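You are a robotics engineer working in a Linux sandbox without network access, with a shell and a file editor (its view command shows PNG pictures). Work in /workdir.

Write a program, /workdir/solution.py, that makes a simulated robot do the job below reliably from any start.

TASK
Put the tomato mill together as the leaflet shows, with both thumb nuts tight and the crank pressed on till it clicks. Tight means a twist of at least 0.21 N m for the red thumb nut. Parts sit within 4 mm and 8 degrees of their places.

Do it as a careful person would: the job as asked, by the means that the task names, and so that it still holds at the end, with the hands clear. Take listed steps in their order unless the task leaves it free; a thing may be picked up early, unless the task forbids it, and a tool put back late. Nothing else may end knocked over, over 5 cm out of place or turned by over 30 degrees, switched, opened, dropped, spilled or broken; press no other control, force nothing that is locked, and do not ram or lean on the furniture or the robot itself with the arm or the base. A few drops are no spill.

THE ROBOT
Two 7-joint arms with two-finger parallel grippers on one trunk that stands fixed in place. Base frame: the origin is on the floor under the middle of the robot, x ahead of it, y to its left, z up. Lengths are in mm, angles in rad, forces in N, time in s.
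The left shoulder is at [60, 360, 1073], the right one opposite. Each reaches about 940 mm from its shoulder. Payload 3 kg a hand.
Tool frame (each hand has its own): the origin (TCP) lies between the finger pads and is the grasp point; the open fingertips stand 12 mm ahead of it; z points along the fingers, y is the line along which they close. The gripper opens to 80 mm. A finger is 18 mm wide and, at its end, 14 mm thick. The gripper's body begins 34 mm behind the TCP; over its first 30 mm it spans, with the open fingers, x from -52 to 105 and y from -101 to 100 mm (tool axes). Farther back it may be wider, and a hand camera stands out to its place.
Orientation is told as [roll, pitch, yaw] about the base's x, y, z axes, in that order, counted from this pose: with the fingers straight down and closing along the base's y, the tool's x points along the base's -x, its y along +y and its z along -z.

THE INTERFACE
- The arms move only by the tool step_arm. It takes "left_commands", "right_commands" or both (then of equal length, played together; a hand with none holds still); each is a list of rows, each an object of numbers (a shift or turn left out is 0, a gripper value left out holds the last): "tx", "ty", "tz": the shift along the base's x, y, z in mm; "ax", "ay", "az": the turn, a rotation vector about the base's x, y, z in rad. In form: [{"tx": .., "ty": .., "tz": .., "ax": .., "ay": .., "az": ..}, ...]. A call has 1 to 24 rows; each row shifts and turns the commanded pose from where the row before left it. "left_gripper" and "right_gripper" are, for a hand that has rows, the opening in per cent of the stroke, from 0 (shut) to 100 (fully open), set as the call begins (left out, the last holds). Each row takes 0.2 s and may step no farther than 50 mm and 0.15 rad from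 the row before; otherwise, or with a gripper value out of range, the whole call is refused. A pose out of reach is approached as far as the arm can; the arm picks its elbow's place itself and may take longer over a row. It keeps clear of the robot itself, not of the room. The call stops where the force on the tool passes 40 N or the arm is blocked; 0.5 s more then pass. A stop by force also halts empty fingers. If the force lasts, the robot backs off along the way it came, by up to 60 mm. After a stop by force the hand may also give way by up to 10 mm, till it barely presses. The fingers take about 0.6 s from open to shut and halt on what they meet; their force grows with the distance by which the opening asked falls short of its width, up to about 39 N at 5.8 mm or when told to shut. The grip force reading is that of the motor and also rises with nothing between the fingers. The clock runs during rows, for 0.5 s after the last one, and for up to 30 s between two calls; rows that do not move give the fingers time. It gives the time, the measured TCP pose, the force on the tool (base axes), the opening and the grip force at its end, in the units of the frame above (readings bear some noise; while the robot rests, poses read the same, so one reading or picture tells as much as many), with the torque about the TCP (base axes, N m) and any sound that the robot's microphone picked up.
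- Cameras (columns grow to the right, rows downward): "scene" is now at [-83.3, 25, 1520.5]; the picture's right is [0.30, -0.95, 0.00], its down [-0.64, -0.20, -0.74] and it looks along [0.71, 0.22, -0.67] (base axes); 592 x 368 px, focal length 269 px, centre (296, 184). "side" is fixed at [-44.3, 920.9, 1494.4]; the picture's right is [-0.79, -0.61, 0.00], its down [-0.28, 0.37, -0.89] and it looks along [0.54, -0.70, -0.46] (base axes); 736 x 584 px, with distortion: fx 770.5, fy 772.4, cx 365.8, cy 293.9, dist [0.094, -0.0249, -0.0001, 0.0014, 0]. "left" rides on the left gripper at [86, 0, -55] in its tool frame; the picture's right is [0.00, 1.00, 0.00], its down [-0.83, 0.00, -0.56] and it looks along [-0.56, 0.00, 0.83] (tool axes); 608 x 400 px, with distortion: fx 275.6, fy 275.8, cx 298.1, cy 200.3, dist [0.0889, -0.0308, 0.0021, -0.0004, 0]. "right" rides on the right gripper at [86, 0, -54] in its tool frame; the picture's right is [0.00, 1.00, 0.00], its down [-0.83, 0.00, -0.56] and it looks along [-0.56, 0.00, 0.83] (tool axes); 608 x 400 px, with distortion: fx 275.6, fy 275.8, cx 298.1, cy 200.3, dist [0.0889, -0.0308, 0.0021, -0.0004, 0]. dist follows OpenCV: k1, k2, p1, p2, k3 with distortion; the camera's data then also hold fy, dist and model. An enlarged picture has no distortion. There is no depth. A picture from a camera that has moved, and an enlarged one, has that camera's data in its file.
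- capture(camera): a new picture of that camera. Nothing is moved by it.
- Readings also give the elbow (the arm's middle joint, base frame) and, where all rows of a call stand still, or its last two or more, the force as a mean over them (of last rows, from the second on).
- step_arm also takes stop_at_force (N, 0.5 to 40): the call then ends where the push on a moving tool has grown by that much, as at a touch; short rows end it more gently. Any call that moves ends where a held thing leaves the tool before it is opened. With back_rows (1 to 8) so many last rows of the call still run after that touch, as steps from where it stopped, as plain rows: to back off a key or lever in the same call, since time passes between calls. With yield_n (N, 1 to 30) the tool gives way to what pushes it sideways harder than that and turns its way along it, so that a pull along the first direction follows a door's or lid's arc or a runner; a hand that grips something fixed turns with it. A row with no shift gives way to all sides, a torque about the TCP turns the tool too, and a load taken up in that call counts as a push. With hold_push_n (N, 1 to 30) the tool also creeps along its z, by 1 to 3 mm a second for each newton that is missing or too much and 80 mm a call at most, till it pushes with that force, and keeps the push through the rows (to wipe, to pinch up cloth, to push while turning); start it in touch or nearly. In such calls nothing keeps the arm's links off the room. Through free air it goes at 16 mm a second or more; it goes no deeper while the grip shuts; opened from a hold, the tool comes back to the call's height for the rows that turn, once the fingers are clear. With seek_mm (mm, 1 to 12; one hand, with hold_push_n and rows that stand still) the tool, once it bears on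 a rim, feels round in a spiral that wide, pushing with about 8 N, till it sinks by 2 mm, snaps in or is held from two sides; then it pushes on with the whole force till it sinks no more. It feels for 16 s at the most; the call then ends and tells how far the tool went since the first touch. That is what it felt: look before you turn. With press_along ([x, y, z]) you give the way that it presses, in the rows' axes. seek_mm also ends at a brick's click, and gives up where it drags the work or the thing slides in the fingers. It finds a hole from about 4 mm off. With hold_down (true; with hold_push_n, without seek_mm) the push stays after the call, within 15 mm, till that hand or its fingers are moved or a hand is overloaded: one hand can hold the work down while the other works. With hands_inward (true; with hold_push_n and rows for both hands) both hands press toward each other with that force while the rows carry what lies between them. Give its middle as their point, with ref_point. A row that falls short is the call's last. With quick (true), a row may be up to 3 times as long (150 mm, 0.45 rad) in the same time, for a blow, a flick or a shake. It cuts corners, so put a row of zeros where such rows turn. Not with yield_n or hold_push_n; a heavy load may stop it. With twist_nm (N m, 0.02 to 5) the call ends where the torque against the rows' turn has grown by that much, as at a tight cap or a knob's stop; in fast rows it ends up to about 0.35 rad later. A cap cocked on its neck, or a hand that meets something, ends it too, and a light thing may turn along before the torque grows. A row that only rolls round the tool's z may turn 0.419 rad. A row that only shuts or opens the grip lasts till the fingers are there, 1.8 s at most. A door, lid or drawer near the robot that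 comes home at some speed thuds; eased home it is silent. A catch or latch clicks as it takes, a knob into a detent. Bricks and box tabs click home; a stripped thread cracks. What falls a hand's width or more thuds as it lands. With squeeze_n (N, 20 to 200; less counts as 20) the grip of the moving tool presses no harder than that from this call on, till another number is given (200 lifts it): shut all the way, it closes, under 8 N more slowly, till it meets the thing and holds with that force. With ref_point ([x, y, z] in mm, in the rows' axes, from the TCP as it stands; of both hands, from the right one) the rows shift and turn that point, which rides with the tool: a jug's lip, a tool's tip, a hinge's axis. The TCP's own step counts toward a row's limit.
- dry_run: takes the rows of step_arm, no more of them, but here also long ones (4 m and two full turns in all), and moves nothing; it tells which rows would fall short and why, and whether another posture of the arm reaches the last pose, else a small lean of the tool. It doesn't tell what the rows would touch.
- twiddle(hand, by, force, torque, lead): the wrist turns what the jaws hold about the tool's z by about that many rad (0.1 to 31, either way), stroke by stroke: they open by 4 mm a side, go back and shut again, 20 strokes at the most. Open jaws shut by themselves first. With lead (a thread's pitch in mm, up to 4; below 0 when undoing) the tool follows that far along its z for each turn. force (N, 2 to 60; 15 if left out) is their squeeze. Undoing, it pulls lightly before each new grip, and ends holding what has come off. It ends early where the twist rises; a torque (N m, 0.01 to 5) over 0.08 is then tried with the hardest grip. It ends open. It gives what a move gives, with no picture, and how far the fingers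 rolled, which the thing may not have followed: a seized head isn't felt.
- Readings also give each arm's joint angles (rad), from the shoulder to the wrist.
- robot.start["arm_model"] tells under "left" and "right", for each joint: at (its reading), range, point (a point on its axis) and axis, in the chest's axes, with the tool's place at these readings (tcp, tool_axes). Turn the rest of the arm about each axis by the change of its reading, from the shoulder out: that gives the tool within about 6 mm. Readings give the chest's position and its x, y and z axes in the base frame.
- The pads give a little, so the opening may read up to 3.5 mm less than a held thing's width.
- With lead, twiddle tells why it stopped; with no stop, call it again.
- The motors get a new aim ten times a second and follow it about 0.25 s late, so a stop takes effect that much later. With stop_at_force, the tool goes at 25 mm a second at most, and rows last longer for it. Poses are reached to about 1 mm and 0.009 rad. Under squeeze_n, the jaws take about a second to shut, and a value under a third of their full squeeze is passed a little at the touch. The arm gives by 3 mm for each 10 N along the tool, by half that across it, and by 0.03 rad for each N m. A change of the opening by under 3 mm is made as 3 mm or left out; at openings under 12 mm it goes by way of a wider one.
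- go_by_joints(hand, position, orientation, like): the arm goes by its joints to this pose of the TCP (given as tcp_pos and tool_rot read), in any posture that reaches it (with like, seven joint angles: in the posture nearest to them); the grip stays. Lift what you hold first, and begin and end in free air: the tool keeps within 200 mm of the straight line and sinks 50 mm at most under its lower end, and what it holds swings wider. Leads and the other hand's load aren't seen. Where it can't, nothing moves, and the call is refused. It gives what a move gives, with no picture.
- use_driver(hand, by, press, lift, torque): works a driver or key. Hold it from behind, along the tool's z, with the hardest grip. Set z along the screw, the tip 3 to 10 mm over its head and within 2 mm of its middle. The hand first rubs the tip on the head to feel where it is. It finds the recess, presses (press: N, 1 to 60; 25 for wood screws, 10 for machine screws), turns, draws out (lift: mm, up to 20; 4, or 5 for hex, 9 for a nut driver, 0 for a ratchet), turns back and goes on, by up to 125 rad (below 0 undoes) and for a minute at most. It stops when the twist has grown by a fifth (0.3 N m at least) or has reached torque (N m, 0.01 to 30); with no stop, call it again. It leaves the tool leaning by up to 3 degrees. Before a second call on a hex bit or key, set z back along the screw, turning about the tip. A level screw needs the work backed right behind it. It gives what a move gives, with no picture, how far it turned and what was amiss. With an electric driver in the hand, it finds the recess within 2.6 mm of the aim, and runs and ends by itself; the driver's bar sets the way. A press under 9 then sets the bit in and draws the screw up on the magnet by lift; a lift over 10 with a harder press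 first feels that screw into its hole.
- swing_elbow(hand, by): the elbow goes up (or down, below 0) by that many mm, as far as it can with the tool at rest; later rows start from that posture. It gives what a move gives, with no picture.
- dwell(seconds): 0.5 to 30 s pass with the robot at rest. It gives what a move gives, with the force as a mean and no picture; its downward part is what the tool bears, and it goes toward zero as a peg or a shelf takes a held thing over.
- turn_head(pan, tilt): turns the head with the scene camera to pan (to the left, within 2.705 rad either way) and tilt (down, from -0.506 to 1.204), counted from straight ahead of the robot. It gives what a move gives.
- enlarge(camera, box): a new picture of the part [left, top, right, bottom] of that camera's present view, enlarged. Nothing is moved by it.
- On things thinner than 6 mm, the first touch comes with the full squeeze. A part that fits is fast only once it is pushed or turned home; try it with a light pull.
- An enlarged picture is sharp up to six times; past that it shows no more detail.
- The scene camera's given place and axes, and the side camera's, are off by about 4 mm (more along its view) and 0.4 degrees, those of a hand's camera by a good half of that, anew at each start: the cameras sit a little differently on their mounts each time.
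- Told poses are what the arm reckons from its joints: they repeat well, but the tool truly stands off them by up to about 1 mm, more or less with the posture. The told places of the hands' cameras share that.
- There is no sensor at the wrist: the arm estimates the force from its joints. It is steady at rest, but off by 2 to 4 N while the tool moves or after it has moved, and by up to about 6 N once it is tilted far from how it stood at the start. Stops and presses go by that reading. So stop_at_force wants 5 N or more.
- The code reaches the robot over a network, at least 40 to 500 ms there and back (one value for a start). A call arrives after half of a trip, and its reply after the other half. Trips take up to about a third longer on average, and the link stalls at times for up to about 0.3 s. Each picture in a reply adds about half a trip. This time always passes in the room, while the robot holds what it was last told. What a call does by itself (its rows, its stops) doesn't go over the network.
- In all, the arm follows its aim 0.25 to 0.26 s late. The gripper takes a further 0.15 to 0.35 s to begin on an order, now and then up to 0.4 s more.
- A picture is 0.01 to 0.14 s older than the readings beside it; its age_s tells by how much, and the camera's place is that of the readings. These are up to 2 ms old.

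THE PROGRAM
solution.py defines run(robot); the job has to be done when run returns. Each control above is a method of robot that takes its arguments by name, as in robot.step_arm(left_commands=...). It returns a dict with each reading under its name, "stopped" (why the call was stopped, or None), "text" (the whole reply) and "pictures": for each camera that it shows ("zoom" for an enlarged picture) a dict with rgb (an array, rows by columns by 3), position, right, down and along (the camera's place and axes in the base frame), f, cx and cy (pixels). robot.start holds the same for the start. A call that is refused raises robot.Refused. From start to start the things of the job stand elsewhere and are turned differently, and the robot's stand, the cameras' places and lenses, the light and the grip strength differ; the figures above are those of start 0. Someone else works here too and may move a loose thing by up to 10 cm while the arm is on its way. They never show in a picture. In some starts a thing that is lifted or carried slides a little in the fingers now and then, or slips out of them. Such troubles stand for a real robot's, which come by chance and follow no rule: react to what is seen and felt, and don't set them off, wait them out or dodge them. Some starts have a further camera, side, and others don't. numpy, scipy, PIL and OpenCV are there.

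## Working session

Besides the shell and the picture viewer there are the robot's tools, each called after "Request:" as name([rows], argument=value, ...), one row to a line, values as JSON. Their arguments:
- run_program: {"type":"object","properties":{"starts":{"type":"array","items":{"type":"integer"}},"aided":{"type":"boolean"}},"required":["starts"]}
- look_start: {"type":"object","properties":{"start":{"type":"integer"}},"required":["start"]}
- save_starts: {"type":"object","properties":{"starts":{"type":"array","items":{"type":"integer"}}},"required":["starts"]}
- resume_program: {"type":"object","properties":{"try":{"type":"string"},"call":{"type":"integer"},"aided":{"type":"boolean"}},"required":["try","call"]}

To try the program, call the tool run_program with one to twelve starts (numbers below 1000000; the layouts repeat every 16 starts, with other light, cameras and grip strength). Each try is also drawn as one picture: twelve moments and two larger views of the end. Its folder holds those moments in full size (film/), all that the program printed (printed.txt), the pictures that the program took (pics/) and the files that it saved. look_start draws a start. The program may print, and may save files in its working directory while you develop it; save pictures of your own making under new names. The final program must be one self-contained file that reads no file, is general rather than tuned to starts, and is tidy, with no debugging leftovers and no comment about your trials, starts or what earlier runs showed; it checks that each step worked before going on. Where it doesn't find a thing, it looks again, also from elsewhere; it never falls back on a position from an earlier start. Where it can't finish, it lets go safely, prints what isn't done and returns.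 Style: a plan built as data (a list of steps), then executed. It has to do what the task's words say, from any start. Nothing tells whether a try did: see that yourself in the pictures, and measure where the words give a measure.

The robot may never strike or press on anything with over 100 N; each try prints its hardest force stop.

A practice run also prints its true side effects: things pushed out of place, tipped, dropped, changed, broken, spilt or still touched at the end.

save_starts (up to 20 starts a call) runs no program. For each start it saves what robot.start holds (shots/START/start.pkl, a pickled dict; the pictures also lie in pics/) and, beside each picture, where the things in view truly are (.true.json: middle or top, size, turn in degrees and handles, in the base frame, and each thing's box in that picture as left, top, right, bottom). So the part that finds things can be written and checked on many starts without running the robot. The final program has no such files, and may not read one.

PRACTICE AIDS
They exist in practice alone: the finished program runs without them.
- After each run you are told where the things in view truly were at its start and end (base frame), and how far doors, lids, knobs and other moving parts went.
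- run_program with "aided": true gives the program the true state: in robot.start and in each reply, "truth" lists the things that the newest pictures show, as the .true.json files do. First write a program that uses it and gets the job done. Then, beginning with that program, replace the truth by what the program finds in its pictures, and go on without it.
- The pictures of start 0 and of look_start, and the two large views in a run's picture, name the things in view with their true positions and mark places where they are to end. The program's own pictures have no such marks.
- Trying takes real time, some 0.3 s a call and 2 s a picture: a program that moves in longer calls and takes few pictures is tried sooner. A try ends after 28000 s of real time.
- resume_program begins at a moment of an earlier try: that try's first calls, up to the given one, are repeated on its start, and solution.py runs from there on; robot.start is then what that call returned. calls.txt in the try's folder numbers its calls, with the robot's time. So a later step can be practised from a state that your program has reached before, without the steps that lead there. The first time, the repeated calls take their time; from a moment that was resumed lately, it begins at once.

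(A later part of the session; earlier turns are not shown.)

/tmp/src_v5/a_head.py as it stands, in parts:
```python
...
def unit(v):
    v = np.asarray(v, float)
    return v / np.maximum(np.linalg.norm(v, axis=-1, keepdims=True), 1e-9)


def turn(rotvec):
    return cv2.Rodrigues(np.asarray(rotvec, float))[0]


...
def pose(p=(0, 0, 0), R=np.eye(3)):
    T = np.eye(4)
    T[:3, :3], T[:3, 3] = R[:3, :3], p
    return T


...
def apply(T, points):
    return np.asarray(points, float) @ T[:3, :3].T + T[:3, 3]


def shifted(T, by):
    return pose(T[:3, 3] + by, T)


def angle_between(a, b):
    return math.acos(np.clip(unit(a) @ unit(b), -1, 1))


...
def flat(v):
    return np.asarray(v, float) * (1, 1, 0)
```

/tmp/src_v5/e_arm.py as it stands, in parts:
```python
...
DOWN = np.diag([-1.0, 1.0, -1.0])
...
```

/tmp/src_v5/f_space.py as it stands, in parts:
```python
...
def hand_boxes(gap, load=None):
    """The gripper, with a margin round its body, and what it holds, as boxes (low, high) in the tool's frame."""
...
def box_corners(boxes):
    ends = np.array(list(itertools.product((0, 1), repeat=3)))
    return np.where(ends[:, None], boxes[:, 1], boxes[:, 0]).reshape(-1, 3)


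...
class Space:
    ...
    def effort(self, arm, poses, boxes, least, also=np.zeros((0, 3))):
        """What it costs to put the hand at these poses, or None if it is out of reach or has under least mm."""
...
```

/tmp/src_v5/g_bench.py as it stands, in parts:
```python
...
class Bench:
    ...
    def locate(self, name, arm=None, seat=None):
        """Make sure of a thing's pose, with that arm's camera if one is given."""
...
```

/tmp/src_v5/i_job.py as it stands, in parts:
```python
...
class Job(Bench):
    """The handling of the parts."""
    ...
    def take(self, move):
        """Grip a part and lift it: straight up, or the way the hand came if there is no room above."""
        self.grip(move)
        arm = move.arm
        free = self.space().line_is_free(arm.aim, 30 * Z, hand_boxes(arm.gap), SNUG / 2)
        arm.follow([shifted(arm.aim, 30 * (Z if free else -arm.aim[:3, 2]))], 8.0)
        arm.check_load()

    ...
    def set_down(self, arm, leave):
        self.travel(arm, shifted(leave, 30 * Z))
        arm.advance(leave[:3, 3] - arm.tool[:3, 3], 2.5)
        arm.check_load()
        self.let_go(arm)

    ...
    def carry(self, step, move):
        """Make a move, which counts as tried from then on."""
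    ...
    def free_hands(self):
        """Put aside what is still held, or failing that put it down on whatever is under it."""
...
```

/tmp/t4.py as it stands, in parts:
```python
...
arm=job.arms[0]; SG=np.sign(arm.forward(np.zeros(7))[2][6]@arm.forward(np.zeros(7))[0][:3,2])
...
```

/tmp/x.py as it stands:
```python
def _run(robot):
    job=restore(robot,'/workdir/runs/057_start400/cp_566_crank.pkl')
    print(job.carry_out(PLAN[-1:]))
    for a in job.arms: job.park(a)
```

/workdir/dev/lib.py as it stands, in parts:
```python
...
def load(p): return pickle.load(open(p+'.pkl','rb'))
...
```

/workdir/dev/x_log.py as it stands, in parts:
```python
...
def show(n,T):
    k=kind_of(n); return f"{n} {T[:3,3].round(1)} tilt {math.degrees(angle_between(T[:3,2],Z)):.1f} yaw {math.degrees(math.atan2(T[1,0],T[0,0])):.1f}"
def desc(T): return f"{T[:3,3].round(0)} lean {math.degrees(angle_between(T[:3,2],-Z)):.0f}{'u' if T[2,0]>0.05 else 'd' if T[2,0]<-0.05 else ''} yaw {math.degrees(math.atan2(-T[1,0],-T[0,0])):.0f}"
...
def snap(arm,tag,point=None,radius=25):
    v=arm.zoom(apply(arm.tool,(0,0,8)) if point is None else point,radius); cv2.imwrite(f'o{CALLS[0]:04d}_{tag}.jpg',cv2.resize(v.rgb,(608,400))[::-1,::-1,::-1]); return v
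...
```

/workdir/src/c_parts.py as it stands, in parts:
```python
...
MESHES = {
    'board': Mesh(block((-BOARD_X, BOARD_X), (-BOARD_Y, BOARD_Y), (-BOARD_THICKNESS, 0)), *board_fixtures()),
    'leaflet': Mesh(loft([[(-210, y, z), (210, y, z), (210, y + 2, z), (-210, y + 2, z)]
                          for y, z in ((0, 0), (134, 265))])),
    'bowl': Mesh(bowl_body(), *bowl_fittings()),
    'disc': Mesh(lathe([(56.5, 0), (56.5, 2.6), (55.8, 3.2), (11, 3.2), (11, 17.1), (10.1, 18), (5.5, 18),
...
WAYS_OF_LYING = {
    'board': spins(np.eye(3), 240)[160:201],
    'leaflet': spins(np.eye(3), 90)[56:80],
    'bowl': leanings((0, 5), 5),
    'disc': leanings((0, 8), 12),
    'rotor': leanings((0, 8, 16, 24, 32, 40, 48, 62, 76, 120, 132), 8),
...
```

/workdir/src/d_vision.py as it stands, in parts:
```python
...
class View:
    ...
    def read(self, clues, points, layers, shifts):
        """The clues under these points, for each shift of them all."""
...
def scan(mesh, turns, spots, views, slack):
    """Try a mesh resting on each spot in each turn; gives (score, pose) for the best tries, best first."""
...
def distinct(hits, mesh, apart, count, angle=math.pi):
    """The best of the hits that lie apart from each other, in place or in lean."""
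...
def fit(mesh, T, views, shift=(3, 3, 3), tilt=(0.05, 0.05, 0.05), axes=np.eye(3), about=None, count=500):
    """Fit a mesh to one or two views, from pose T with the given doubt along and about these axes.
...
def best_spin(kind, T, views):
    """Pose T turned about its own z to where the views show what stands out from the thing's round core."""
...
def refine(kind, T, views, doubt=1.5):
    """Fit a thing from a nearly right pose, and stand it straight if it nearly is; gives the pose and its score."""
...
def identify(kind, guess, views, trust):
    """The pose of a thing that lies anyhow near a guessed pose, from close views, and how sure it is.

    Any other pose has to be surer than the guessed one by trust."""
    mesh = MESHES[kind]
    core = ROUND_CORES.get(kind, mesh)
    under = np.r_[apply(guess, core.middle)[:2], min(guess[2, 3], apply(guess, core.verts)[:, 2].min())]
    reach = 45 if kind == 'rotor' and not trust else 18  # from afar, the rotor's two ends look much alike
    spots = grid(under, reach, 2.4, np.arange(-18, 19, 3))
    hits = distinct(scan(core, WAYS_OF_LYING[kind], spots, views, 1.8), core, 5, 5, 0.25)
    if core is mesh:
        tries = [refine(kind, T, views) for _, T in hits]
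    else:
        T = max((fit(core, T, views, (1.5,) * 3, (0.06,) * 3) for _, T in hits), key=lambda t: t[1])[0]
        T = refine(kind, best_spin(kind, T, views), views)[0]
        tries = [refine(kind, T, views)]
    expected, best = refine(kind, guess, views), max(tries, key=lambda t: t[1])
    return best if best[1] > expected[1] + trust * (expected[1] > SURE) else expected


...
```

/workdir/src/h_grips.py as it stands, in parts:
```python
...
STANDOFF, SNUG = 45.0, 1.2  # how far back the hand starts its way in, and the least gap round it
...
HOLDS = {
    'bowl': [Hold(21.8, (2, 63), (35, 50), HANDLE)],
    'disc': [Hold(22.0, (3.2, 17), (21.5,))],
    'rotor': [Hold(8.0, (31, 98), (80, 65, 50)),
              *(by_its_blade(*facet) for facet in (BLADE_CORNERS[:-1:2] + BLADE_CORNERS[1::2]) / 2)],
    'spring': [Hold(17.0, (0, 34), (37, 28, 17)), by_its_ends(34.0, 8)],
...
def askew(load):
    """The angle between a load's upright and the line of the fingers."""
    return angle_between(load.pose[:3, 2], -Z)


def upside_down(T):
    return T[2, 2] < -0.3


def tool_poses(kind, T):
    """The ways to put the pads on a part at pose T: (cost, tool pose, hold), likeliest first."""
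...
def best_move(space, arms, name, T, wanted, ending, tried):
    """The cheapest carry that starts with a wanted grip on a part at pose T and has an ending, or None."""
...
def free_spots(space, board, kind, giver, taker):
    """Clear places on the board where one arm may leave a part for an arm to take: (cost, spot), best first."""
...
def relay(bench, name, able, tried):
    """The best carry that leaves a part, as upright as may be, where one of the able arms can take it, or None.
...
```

```bash
cd /workdir && python3 - <<'E'
p='src/d_vision.py'; s=open(p).read()
old=s[s.index("    hits = distinct(scan(core, WAYS_OF_LYING[kind], spots, views, 1.8)"):s.index("    expected, best = refine")]
new='''    hits = scan(core, WAYS_OF_LYING[kind], spots, views, 1.8)
    if core is mesh:
        tries = [refine(kind, T, views) for _, T in distinct(hits, core, 5, 5, 0.25)]
    else:
        tries = []
        for toppled in {upside_down(T) for _, T in hits}:
            alike = distinct([hit for hit in hits if upside_down(hit[1]) == toppled], core, 5, 5, 0.25)
            T = max((fit(core, T, views, (1.5,) * 3, (0.06,) * 3) for _, T in alike), key=lambda t: t[1])[0]
            T = refine(kind, best_spin(kind, T, views), views)[0]
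            tries.append(refine(kind, T, views))
'''
s=s.replace(old,new); open(p,'w').write(s)
p='src/h_grips.py'; s=open(p).read()
s=s.replace('''def upside_down(T):
    return T[2, 2] < -0.3


''',''); open(p,'w').write(s)
E
cat src/a_head.py | sed -n 1,200p; cat dev/x_stress.py
```

```text
"""Put the tomato mill together.

The parts are found by fitting their shapes to pictures from the hand cameras. PLAN, at the end, lists them in the
leaflet's order; each is carried to its seat, made fast if it has to be, and looked at again before the next one.
"""
import itertools
import math
from contextlib import suppress
from dataclasses import dataclass, field, replace

import cv2
import numpy as np
from scipy import ndimage
from scipy.linalg import block_diag
from scipy.spatial.distance import cdist
from scipy.spatial.transform import Rotation

X, Y, Z = np.eye(3)


# ---------------------------------------------------------------- poses

def unit(v):
    v = np.asarray(v, float)
    return v / np.maximum(np.linalg.norm(v, axis=-1, keepdims=True), 1e-9)


def turn(rotvec):
    return cv2.Rodrigues(np.asarray(rotvec, float))[0]


def rotvec(R):
    skew = np.array([R[2, 1] - R[1, 2], R[0, 2] - R[2, 0], R[1, 0] - R[0, 1]]) / 2
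    sine, cosine = math.sqrt(skew @ skew), (R[0, 0] + R[1, 1] + R[2, 2] - 1) / 2
    if cosine < -0.99:
        return Rotation.from_matrix(R[:3, :3]).as_rotvec()
    return skew * (math.atan2(sine, cosine) / sine if sine > 1e-9 else 1.0)


def pose(p=(0, 0, 0), R=np.eye(3)):
    T = np.eye(4)
    T[:3, :3], T[:3, 3] = R[:3, :3], p
    return T


def inverse(T):
    return pose(-T[:3, :3].T @ T[:3, 3], T[:3, :3].T)


def apply(T, points):
    return np.asarray(points, float) @ T[:3, :3].T + T[:3, 3]


def shifted(T, by):
    return pose(T[:3, 3] + by, T)


def angle_between(a, b):
    return math.acos(np.clip(unit(a) @ unit(b), -1, 1))


def swing(a, b):
    """The shortest turn that takes direction a to direction b."""
    axis = np.cross(a, b)
    return turn(unit(axis if np.linalg.norm(axis) > 1e-9 else X) * angle_between(a, b))


def flat(v):
    return np.asarray(v, float) * (1, 1, 0)




# ---- induced drops (development only)
import random
RNG=random.Random(); DROP={}; COUNT={}; BOWL=[None]
MODES=dict(disc=['swing'],rotor=['swing','swing','swing','over'],spring=['swing'],bar=['swing','swing','swing','threaded'],
           bush=['swing'],nut=['swing'],crank=['swing'])
_take=Job.take
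def take(self,move):
    name=move.load.name; DROP.clear(); BOWL[0]=self.poses['bowl']
    if move.fits and COUNT.get(name,0)<2 and RNG.random()<0.75:
        COUNT[name]=COUNT.get(name,0)+1
        DROP.update(mode=RNG.choice(MODES[kind_of(name)]),u=RNG.random())
    _take(self,move)
Job.take=take
def drop(arm,why):
    say('INDUCED DROP',why,show(arm.load.name,inverse(BOWL[0])@arm.tool@arm.load.pose)); DROP.clear(); arm.jaws(arm.gap+14); arm.jaws(0)
_swing=Arm.swing_to
def swing_to(self,T,joints):
    if self.load and DROP.get('mode')=='swing':
        for u in (DROP['u'],DROP['u']*0.7,DROP['u']*0.4,0.02):
            q=self.joints+(joints-self.joints)*u; P=self.forward(q)[0]
            if self.load.name=='bar' or np.linalg.norm(flat(P[:3,3]-BOWL[0][:3,3]))>235:
                _swing(self,P,q); d=unit(flat(T[:3,3]-P[:3,3]))*30
                say('INDUCED DROP swing',show(self.load.name,inverse(BOWL[0])@self.tool@self.load.pose)); DROP.clear()
                self.play([dict(tx=float(d[0]),ty=float(d[1]))]*3,**{self.name+'_gripper':min(100.0,(self.gap+20)/0.8)}); self.jaws(0)
                return 'the held thing left the tool'
    return _swing(self,T,joints)
Arm.swing_to=swing_to
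_enter=Job.enter
def enter(self,arm,T,threaded):
    if DROP.get('mode')=='over': drop(arm,'over'); arm.check_load()
    _enter(self,arm,T,threaded)
    if DROP.get('mode')==('threaded' if threaded else 'entered'): drop(arm,DROP['mode']); arm.check_load()
Job.enter=enter
_co=Job.carry_out
def carry_out(self,plan):
    RNG.seed(int(self.robot.start['pictures']['left']['rgb'].sum()))
    return _co(self,[replace(s,seat=(*s.seat[:2],BAR_TOP+6),fasten=None,sink=0.0) if 'nut' in s.name else s for s in plan])
Job.carry_out=carry_out
_at=Job.attempt; LOST=[0]
def attempt2(self,step):
    try: _at(self,step)
    except Setback as e:
        LOST[0]+=3*('nowhere' in str(e))+('no hand' in str(e))+('did not get' in str(e))
        if LOST[0]>4: raise KeyboardInterrupt('lost '+step.name)
        raise
Job.attempt=attempt2

_r2=run
def run(robot):
    try: _r2(robot)
    except KeyboardInterrupt as e: print('GAVE UP',e)
```

```bash
cd /workdir && python3 - <<'E'
p='src/a_head.py'; s=open(p).read()
s=s.replace('''def swing(a, b):''','''def upside_down(T):
    return T[2, 2] < -0.3


def swing(a, b):''')
open(p,'w').write(s)
E
cat > dev/x_blade.py <<'E'


# ---- blade hold test (development only): lay the rotor on its side, then allow only the blade for the next carry
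def carry_out(self,plan):
    rng=np.random.default_rng(int(self.robot.start['pictures']['left']['rgb'].sum())); H=list(HOLDS['rotor']); step=plan[1]
    _co0(self,plan[:1])
    for k in range(3):
        try:
            self.locate('rotor'); self.tried=[]
            if not upside_down(self.poses['rotor']):
                space=self.space('rotor'); arm=self.arms[0]; spots=free_spots(space,self.poses['board'],'rotor',arm,arm)
                def ending(a,load):
                    for R in [turn(Z*rng.uniform(0,6.28)) for _ in range(30)]:
                        axis=load.pose[:3,2]; up=turn(unit(np.cross(axis,-Z))*math.radians(rng.uniform(100,118)))@axis
                        if angle_between(up,-Z)>1.35: continue
                        Rt=R@swing(DOWN@up,Z)@DOWN; low=min((apply(load.pose,MESHES['rotor'].verts)@up).min(),(box_corners(hand_boxes(30))@up).min())
                        tool=pose(spots[0][1]-flat(Rt@apply(load.pose,MESHES['rotor'].middle))+(6-low)*Z,Rt)
                        if space.effort(a,[tool,shifted(tool,30*Z),tool@pose(-STANDOFF*Z)],hand_boxes(30),3) is not None: return 0,tool
                mv=best_move(space,[arm],'rotor',self.poses['rotor'],lambda l:l.hold is H[0] and askew(l)>1.05,ending,[])
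                if mv is None: print('cannot topple'); break
                self.carry(step,mv); del self.poses['rotor']; self.locate('rotor'); self.tried=[]
            print('lies',show('rotor',self.poses['rotor']))
            HOLDS['rotor']=H[1:]
            try: mv=relay(self,'rotor',self.arms[:1],[])
            finally: HOLDS['rotor']=H
            if mv is None: print('  no blade grip'); continue
            self.take(mv); gap=mv.arm.gap; snap(mv.arm,'blade',radius=70); self.set_down(mv.arm,mv.leave); want=self.poses['rotor']; self.locate('rotor')
            print('  blade',desc(mv.load.pick),'gap',gap,'->',show('rotor',want),'| now',show('rotor',self.poses['rotor']))
        except Setback as e:
            print('  SETBACK',e); self.free_hands()
    return _co0(self,plan[1:2])
_co0=Job.carry_out; Job.carry_out=carry_out
E
cat dev/x_log.py dev/x_blade.py > /tmp/x.py; ./build.sh /tmp/x.py; python3 -c "import solution"
```

```text
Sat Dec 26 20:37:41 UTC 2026
```

Request:
run_program(starts=[2,3,7,8,11,13])

```text
start 2: the program ran to its end; ended at 405 s after 296 calls; force stops 0; side effects: none; picture: runs/068_start2/film.png
truly, at the start (base frame, mm): tomato mill bowl middle [601.0, -20.0, 829.0], turned -90.0 degrees; sieve disc middle [475.0, 354.0, 763.0], turned -58.0 degrees; mill rotor middle [770.0, 260.0, 790.0], turned 2.0 degrees; short spring middle [642.0, 131.0, 771.0], turned 5.0 degrees; cross bar middle [695.0, -320.0, 764.0], turned -90.0 degrees; bearing bush middle [722.0, 350.0, 761.0], turned 75.0 degrees; red thumb nut middle [547.0, -296.0, 762.0], turned -177.0 degrees; red thumb nut middle [564.0, -358.0, 762.0], turned -158.0 degrees; mill crank middle [428.0, -265.0, 759.0], turned -165.0 degrees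; grey prep board middle [595.0, -20.0, 754.0], turned -90.0 degrees
truly, at the end (base frame, mm): tomato mill bowl middle [601.0, -20.0, 829.0], turned -90.0 degrees; sieve disc middle [630.0, -21.0, 825.0], turned -42.0 degrees; mill rotor middle [630.0, -21.0, 871.0], turned -90.0 degrees; short spring middle [642.0, 131.0, 771.0], turned 5.0 degrees; cross bar middle [695.0, -320.0, 764.0], turned -90.0 degrees; bearing bush middle [722.0, 350.0, 761.0], turned 75.0 degrees; red thumb nut middle [547.0, -296.0, 762.0], turned -177.0 degrees; red thumb nut middle [564.0, -358.0, 762.0], turned -158.0 degrees; mill crank middle [428.0, -265.0, 759.0], turned -165.0 degrees
cannot topple
The mill is put together.
end cpu 72 MB 248

start 3: the program ran to its end; ended at 1054 s after 670 calls; force stops 0; side effects: none; picture: runs/068_start3/film.png
truly, at the start (base frame, mm): tomato mill bowl middle [501.0, 30.0, 829.0], turned -90.0 degrees; sieve disc middle [392.0, 287.0, 763.0], turned -122.0 degrees; mill rotor middle [679.0, 307.0, 793.0], turned -160.0 degrees; short spring middle [399.0, 407.0, 771.0], turned 75.0 degrees; cross bar middle [595.0, -270.0, 764.0], turned -90.0 degrees; bearing bush middle [650.0, 392.0, 761.0], turned -4.0 degrees; red thumb nut middle [422.0, -316.0, 762.0], turned -127.0 degrees; red thumb nut middle [541.0, -182.0, 762.0], turned -54.0 degrees; mill crank middle [532.0, -351.0, 767.0], turned 109.0 degrees; grey prep board middle [495.0, 30.0, 754.0], turned -90.0 degrees; leaflet middle [790.0, -213.0, 873.0], turned -90.0 degrees
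truly, at the end (base frame, mm): tomato mill bowl middle [501.0, 30.0, 829.0], turned -90.0 degrees; sieve disc middle [530.0, 30.0, 825.0], turned -62.0 degrees; mill rotor middle [530.0, 29.0, 871.0], turned -92.0 degrees; short spring middle [399.0, 407.0, 771.0], turned 75.0 degrees; cross bar middle [595.0, -270.0, 764.0], turned -90.0 degrees; bearing bush middle [667.0, 406.0, 750.0], turned 33.0 degrees; red thumb nut middle [422.0, -316.0, 762.0], turned -127.0 degrees; red thumb nut middle [541.0, -182.0, 762.0], turned -54.0 degrees; mill crank middle [532.0, -351.0, 767.0], turned 109.0 degrees
lies rotor [503.6 229.  803.9] tilt 117.9 yaw 46.3
  blade [453. 230. 811.] lean 34d yaw 36 gap 2.2 -> rotor [434.8 214.1 782. ] tilt 39.9 yaw -52.7 | now rotor [432.9 221.5 755.9] tilt 23.1 yaw -72.0
lies rotor [444.9 214.6 809. ] tilt 121.3 yaw 149.0
  SETBACK the left hand did not get there (stopped in row 3 (left hand): the held thing left the tool; the commanded pose is now the measured one)
lies rotor [556.  265.9 800.7] tilt 116.0 yaw 9.4
  SETBACK the left hand did not get there (stopped (left hand): the held thing left the tool; the commanded pose is now the measured one)
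The mill is put together.
end cpu 169 MB 257

start 7: the program ran to its end; ended at 1187 s after 816 calls; force stops 0; side effects: none; picture: runs/068_start7/film.png
truly, at the start (base frame, mm): tomato mill bowl middle [494.0, 11.0, 829.0], turned -91.0 degrees; sieve disc middle [372.0, 248.0, 763.0], turned 25.0 degrees; mill rotor middle [676.0, 237.0, 793.0], turned 110.0 degrees; short spring middle [394.0, 357.0, 771.0], turned 10.0 degrees; cross bar middle [584.0, -290.0, 764.0], turned -91.0 degrees; bearing bush middle [615.0, 339.0, 761.0], turned 162.0 degrees; red thumb nut middle [498.0, -153.0, 762.0], turned -119.0 degrees; red thumb nut middle [523.0, -239.0, 762.0], turned -177.0 degrees; mill crank middle [438.0, -321.0, 767.0], turned -151.0 degrees; grey prep board middle [488.0, 11.0, 754.0], turned -91.0 degrees
truly, at the end (base frame, mm): tomato mill bowl middle [494.0, 11.0, 829.0], turned -91.0 degrees; sieve disc middle [523.0, 11.0, 825.0], turned -173.0 degrees; mill rotor middle [522.0, 10.0, 871.0], turned -91.0 degrees; short spring middle [394.0, 357.0, 771.0], turned 10.0 degrees; cross bar middle [584.0, -290.0, 764.0], turned -91.0 degrees; bearing bush middle [615.0, 339.0, 761.0], turned 162.0 degrees; red thumb nut middle [498.0, -153.0, 762.0], turned -119.0 degrees; red thumb nut middle [523.0, -239.0, 762.0], turned -177.0 degrees; mill crank middle [438.0, -321.0, 767.0], turned -151.0 degrees
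disc: the disc is not where it was
lies rotor [527.4 196.6 803.9] tilt 118.7 yaw 76.0
  blade [480. 210. 824.] lean 42u yaw 26 gap 2.2 -> rotor [429.4 195.1 776.1] tilt 40.1 yaw -116.0 | now rotor [429.5 201.4 755.3] tilt 25.0 yaw -128.0
lies rotor [513.3 208.6 804.6] tilt 119.3 yaw 125.2
  blade [461. 203. 809.] lean 35 yaw 44 gap 2.2 -> rotor [429.5 194.3 776.1] tilt 40.0 yaw -116.7 | now rotor [428.5 200.9 754.7] tilt 24.9 yaw -128.7
lies rotor [568.  225.9 800.8] tilt 116.6 yaw 53.3
  blade [529. 234. 833.] lean 29u yaw -105 gap 2.2 -> rotor [477.8 216.2 783.1] tilt 40.2 yaw 111.5 | now rotor [484.9 212.6 754.7] tilt 23.0 yaw 109.3
The mill is put together.
end cpu 186 MB 256

start 8: the program ran to its end; ended at 1118 s after 740 calls; force stops 0; side effects: none; picture: runs/068_start8/film.png
truly, at the start (base frame, mm): tomato mill bowl middle [545.0, 42.0, 829.0], turned -90.0 degrees; sieve disc middle [385.0, 275.0, 763.0], turned -27.0 degrees; mill rotor middle [694.0, 260.0, 798.0], turned 76.0 degrees; short spring middle [688.0, 369.0, 771.0], turned -14.0 degrees; cross bar middle [641.0, -257.0, 764.0], turned -90.0 degrees; bearing bush middle [391.0, 378.0, 761.0], turned 9.0 degrees; red thumb nut middle [450.0, -297.0, 762.0], turned -15.0 degrees; red thumb nut middle [531.0, -266.0, 762.0], turned -34.0 degrees; mill crank middle [430.0, -221.0, 767.0], turned -55.0 degrees; grey prep board middle [539.0, 42.0, 754.0], turned -90.0 degrees
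truly, at the end (base frame, mm): tomato mill bowl middle [545.0, 42.0, 829.0], turned -90.0 degrees; sieve disc middle [574.0, 43.0, 825.0], turned -163.0 degrees; mill rotor middle [574.0, 42.0, 871.0], turned -89.0 degrees; short spring middle [688.0, 369.0, 771.0], turned -14.0 degrees; cross bar middle [641.0, -257.0, 764.0], turned -90.0 degrees; bearing bush middle [391.0, 378.0, 761.0], turned 9.0 degrees; red thumb nut middle [450.0, -297.0, 762.0], turned -15.0 degrees; red thumb nut middle [531.0, -266.0, 762.0], turned -34.0 degrees; mill crank middle [430.0, -221.0, 767.0], turned -55.0 degrees
lies rotor [558.3 219.2 803.9] tilt 119.2 yaw 100.0
  blade [508. 235. 809.] lean 35 yaw 21 gap 2.2 -> rotor [477.2 224.7 775.8] tilt 40.0 yaw -116.1 | now rotor [466.8 226.  755.5] tilt 24.9 yaw -123.5
lies rotor [616.3 259.  800.3] tilt 116.8 yaw 54.1
  blade [578. 229. 810.] lean 33 yaw -112 gap 2.2 -> rotor [496.7 282.7 782.9] tilt 40.0 yaw -162.8 | now rotor [497.9 287.9 755.5] tilt 25.0 yaw -158.6
lies rotor [548.6 317.5 804.6] tilt 118.6 yaw 141.9
  blade [517. 280. 825.] lean 34u yaw -65 gap 2.2 -> rotor [499.2 282.1 778.4] tilt 40.3 yaw 136.5 | now rotor [502.9 284.1 755.3] tilt 25.1 yaw 121.6
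The mill is put together.
end cpu 178 MB 263

start 11: the program ran to its end; ended at 750 s after 486 calls; force stops 0; side effects: none; picture: runs/068_start11/film.png
truly, at the start (base frame, mm): tomato mill bowl middle [492.0, -31.0, 829.0], turned -91.0 degrees; sieve disc middle [346.0, 247.0, 763.0], turned 94.0 degrees; mill rotor middle [690.0, 355.0, 786.0], turned 85.0 degrees; short spring middle [369.0, 148.0, 771.0], turned 122.0 degrees; cross bar middle [581.0, -333.0, 764.0], turned -91.0 degrees; bearing bush middle [538.0, 385.0, 761.0], turned 175.0 degrees; red thumb nut middle [464.0, -202.0, 762.0], turned 63.0 degrees; red thumb nut middle [456.0, -295.0, 762.0], turned -14.0 degrees; mill crank middle [489.0, -404.0, 767.0], turned 155.0 degrees; grey prep board middle [486.0, -31.0, 754.0], turned -91.0 degrees
truly, at the end (base frame, mm): tomato mill bowl middle [495.0, -33.0, 829.0], turned -93.0 degrees; sieve disc middle [524.0, -34.0, 825.0], turned 149.0 degrees; mill rotor middle [524.0, -35.0, 871.0], turned -93.0 degrees; short spring middle [369.0, 148.0, 771.0], turned 122.0 degrees; cross bar middle [581.0, -333.0, 764.0], turned -91.0 degrees; bearing bush middle [538.0, 385.0, 761.0], turned 175.0 degrees; red thumb nut middle [464.0, -202.0, 762.0], turned 63.0 degrees; red thumb nut middle [456.0, -295.0, 762.0], turned -14.0 degrees; mill crank middle [489.0, -404.0, 767.0], turned 155.0 degrees
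lies rotor [426.  251.8 808.7] tilt 121.4 yaw 63.6
  blade [452. 288. 824.] lean 37d yaw -105 gap 2.2 -> rotor [413.1 261.6 810.4] tilt 121.3 yaw 49.9 | now rotor [413.  262.  808.4] tilt 121.7 yaw 50.1
lies rotor [412.7 261.9 808.6] tilt 121.6 yaw 50.1
  blade [446. 291. 824.] lean 37d yaw -119 gap 2.2 -> rotor [412.1 261.6 809.8] tilt 121.5 yaw 50.0 | now rotor [412.  261.7 808.7] tilt 121.6 yaw 50.3
lies rotor [411.9 261.9 808.9] tilt 121.5 yaw 50.3
  blade [445. 291. 825.] lean 37u yaw 61 gap 2.2 -> rotor [412.7 261.2 809.1] tilt 121.4 yaw 49.8 | now rotor [412.8 261.4 808.8] tilt 121.5 yaw 50.0
The mill is put together.
end cpu 128 MB 262

start 13: the program ran to its end; ended at 1074 s after 613 calls; force stops 0; side effects: none; picture: runs/068_start13/film.png
truly, at the start (base frame, mm): tomato mill bowl middle [551.0, -20.0, 829.0], turned -90.0 degrees; sieve disc middle [399.0, 282.0, 763.0], turned 63.0 degrees; mill rotor middle [710.0, 337.0, 797.0], turned -162.0 degrees; short spring middle [584.0, 390.0, 771.0], turned -141.0 degrees; cross bar middle [645.0, -320.0, 764.0], turned -90.0 degrees; bearing bush middle [344.0, 165.0, 747.0], turned -177.0 degrees; red thumb nut middle [573.0, -210.0, 762.0], turned 135.0 degrees; red thumb nut middle [387.0, -199.0, 762.0], turned -171.0 degrees; mill crank middle [466.0, -370.0, 767.0], turned -54.0 degrees; grey prep board middle [545.0, -20.0, 754.0], turned -90.0 degrees
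truly, at the end (base frame, mm): tomato mill bowl middle [551.0, -20.0, 829.0], turned -90.0 degrees; sieve disc middle [580.0, -20.0, 825.0], turned 122.0 degrees; mill rotor middle [580.0, -21.0, 871.0], turned -90.0 degrees; short spring middle [584.0, 390.0, 771.0], turned -141.0 degrees; cross bar middle [645.0, -320.0, 764.0], turned -90.0 degrees; bearing bush middle [344.0, 165.0, 747.0], turned -177.0 degrees; red thumb nut middle [573.0, -210.0, 762.0], turned 135.0 degrees; red thumb nut middle [387.0, -199.0, 762.0], turned -171.0 degrees; mill crank middle [466.0, -370.0, 767.0], turned -54.0 degrees
lies rotor [521.8 182.7 805.3] tilt 118.7 yaw 38.5
  blade [492. 222. 826.] lean 40u yaw -8 gap 2.0 -> rotor [485.1 191.  778.1] tilt 39.9 yaw -109.8 | now rotor [483.1 197.8 756.4] tilt 24.9 yaw -125.2
lies rotor [536.9 201.8 805.7] tilt 120.6 yaw -173.8
  blade [503. 206. 838.] lean 44u yaw 20 gap 2.3 -> rotor [505.  175.  809.1] tilt 120.3 yaw 158.4 | now rotor [502.2 177.3 809.1] tilt 120.8 yaw 161.1
lies rotor [502.2 177.  808.4] tilt 120.8 yaw 161.0
  blade [473. 196. 840.] lean 40u yaw -3 gap 2.0 -> rotor [459.4 215.8 808.7] tilt 120.7 yaw 68.2 | now rotor [459.1 216.  808.2] tilt 120.8 yaw 69.4
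The mill is put together.
end cpu 152 MB 263
```

```bash
cd /workdir && ls src && wc -l src/* && grep -n "def holds" -A14 src/e_arm.py
```

```text
a_head.py
b_mesh.py
c_parts.py
d_vision.py
e_arm.py
f_space.py
g_bench.py
h_grips.py
i_job.py
   75 src/a_head.py
   89 src/b_mesh.py
  125 src/c_parts.py
  365 src/d_vision.py
  228 src/e_arm.py
  132 src/f_space.py
  246 src/g_bench.py
  241 src/h_grips.py
  381 src/i_job.py
 1882 total
176:    def holds(self):
177-        return self.load is not None and -4.5 < self.gap - self.load.hold.width < 3.0
178-
179-    def check_load(self):
180-        """If the load is gone, open the jaws before the hand moves on: they may have shut on something else."""
181-        if self.load and not self.holds():
182-            load, self.load = self.load, None
183-            self.jaws(load.hold.width + 8)
184-            raise Setback(f'the {load.name} has slipped out')
185-
186-    def viewpoint(self, point, azimuth, slant, distance):
187-        """The tool's pose from which the camera sees a point along that azimuth, slant rad off the plumb line."""
188-        R = heading(azimuth, float(np.clip(0.5 - slant, 0, 0.3)))
189-        sight = turn(Z * azimuth) @ (math.sin(slant), 0, -math.cos(slant))
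190-        return pose(point - distance * sight - R @ self.mount[:3, 3], R)
```

```bash
cd /workdir && cat build.sh
```

```text
#!/bin/bash
# ./build.sh [extra dev file]
cd /workdir; cat src/*.py $1 > solution.py; python3 -m py_compile solution.py; date
```

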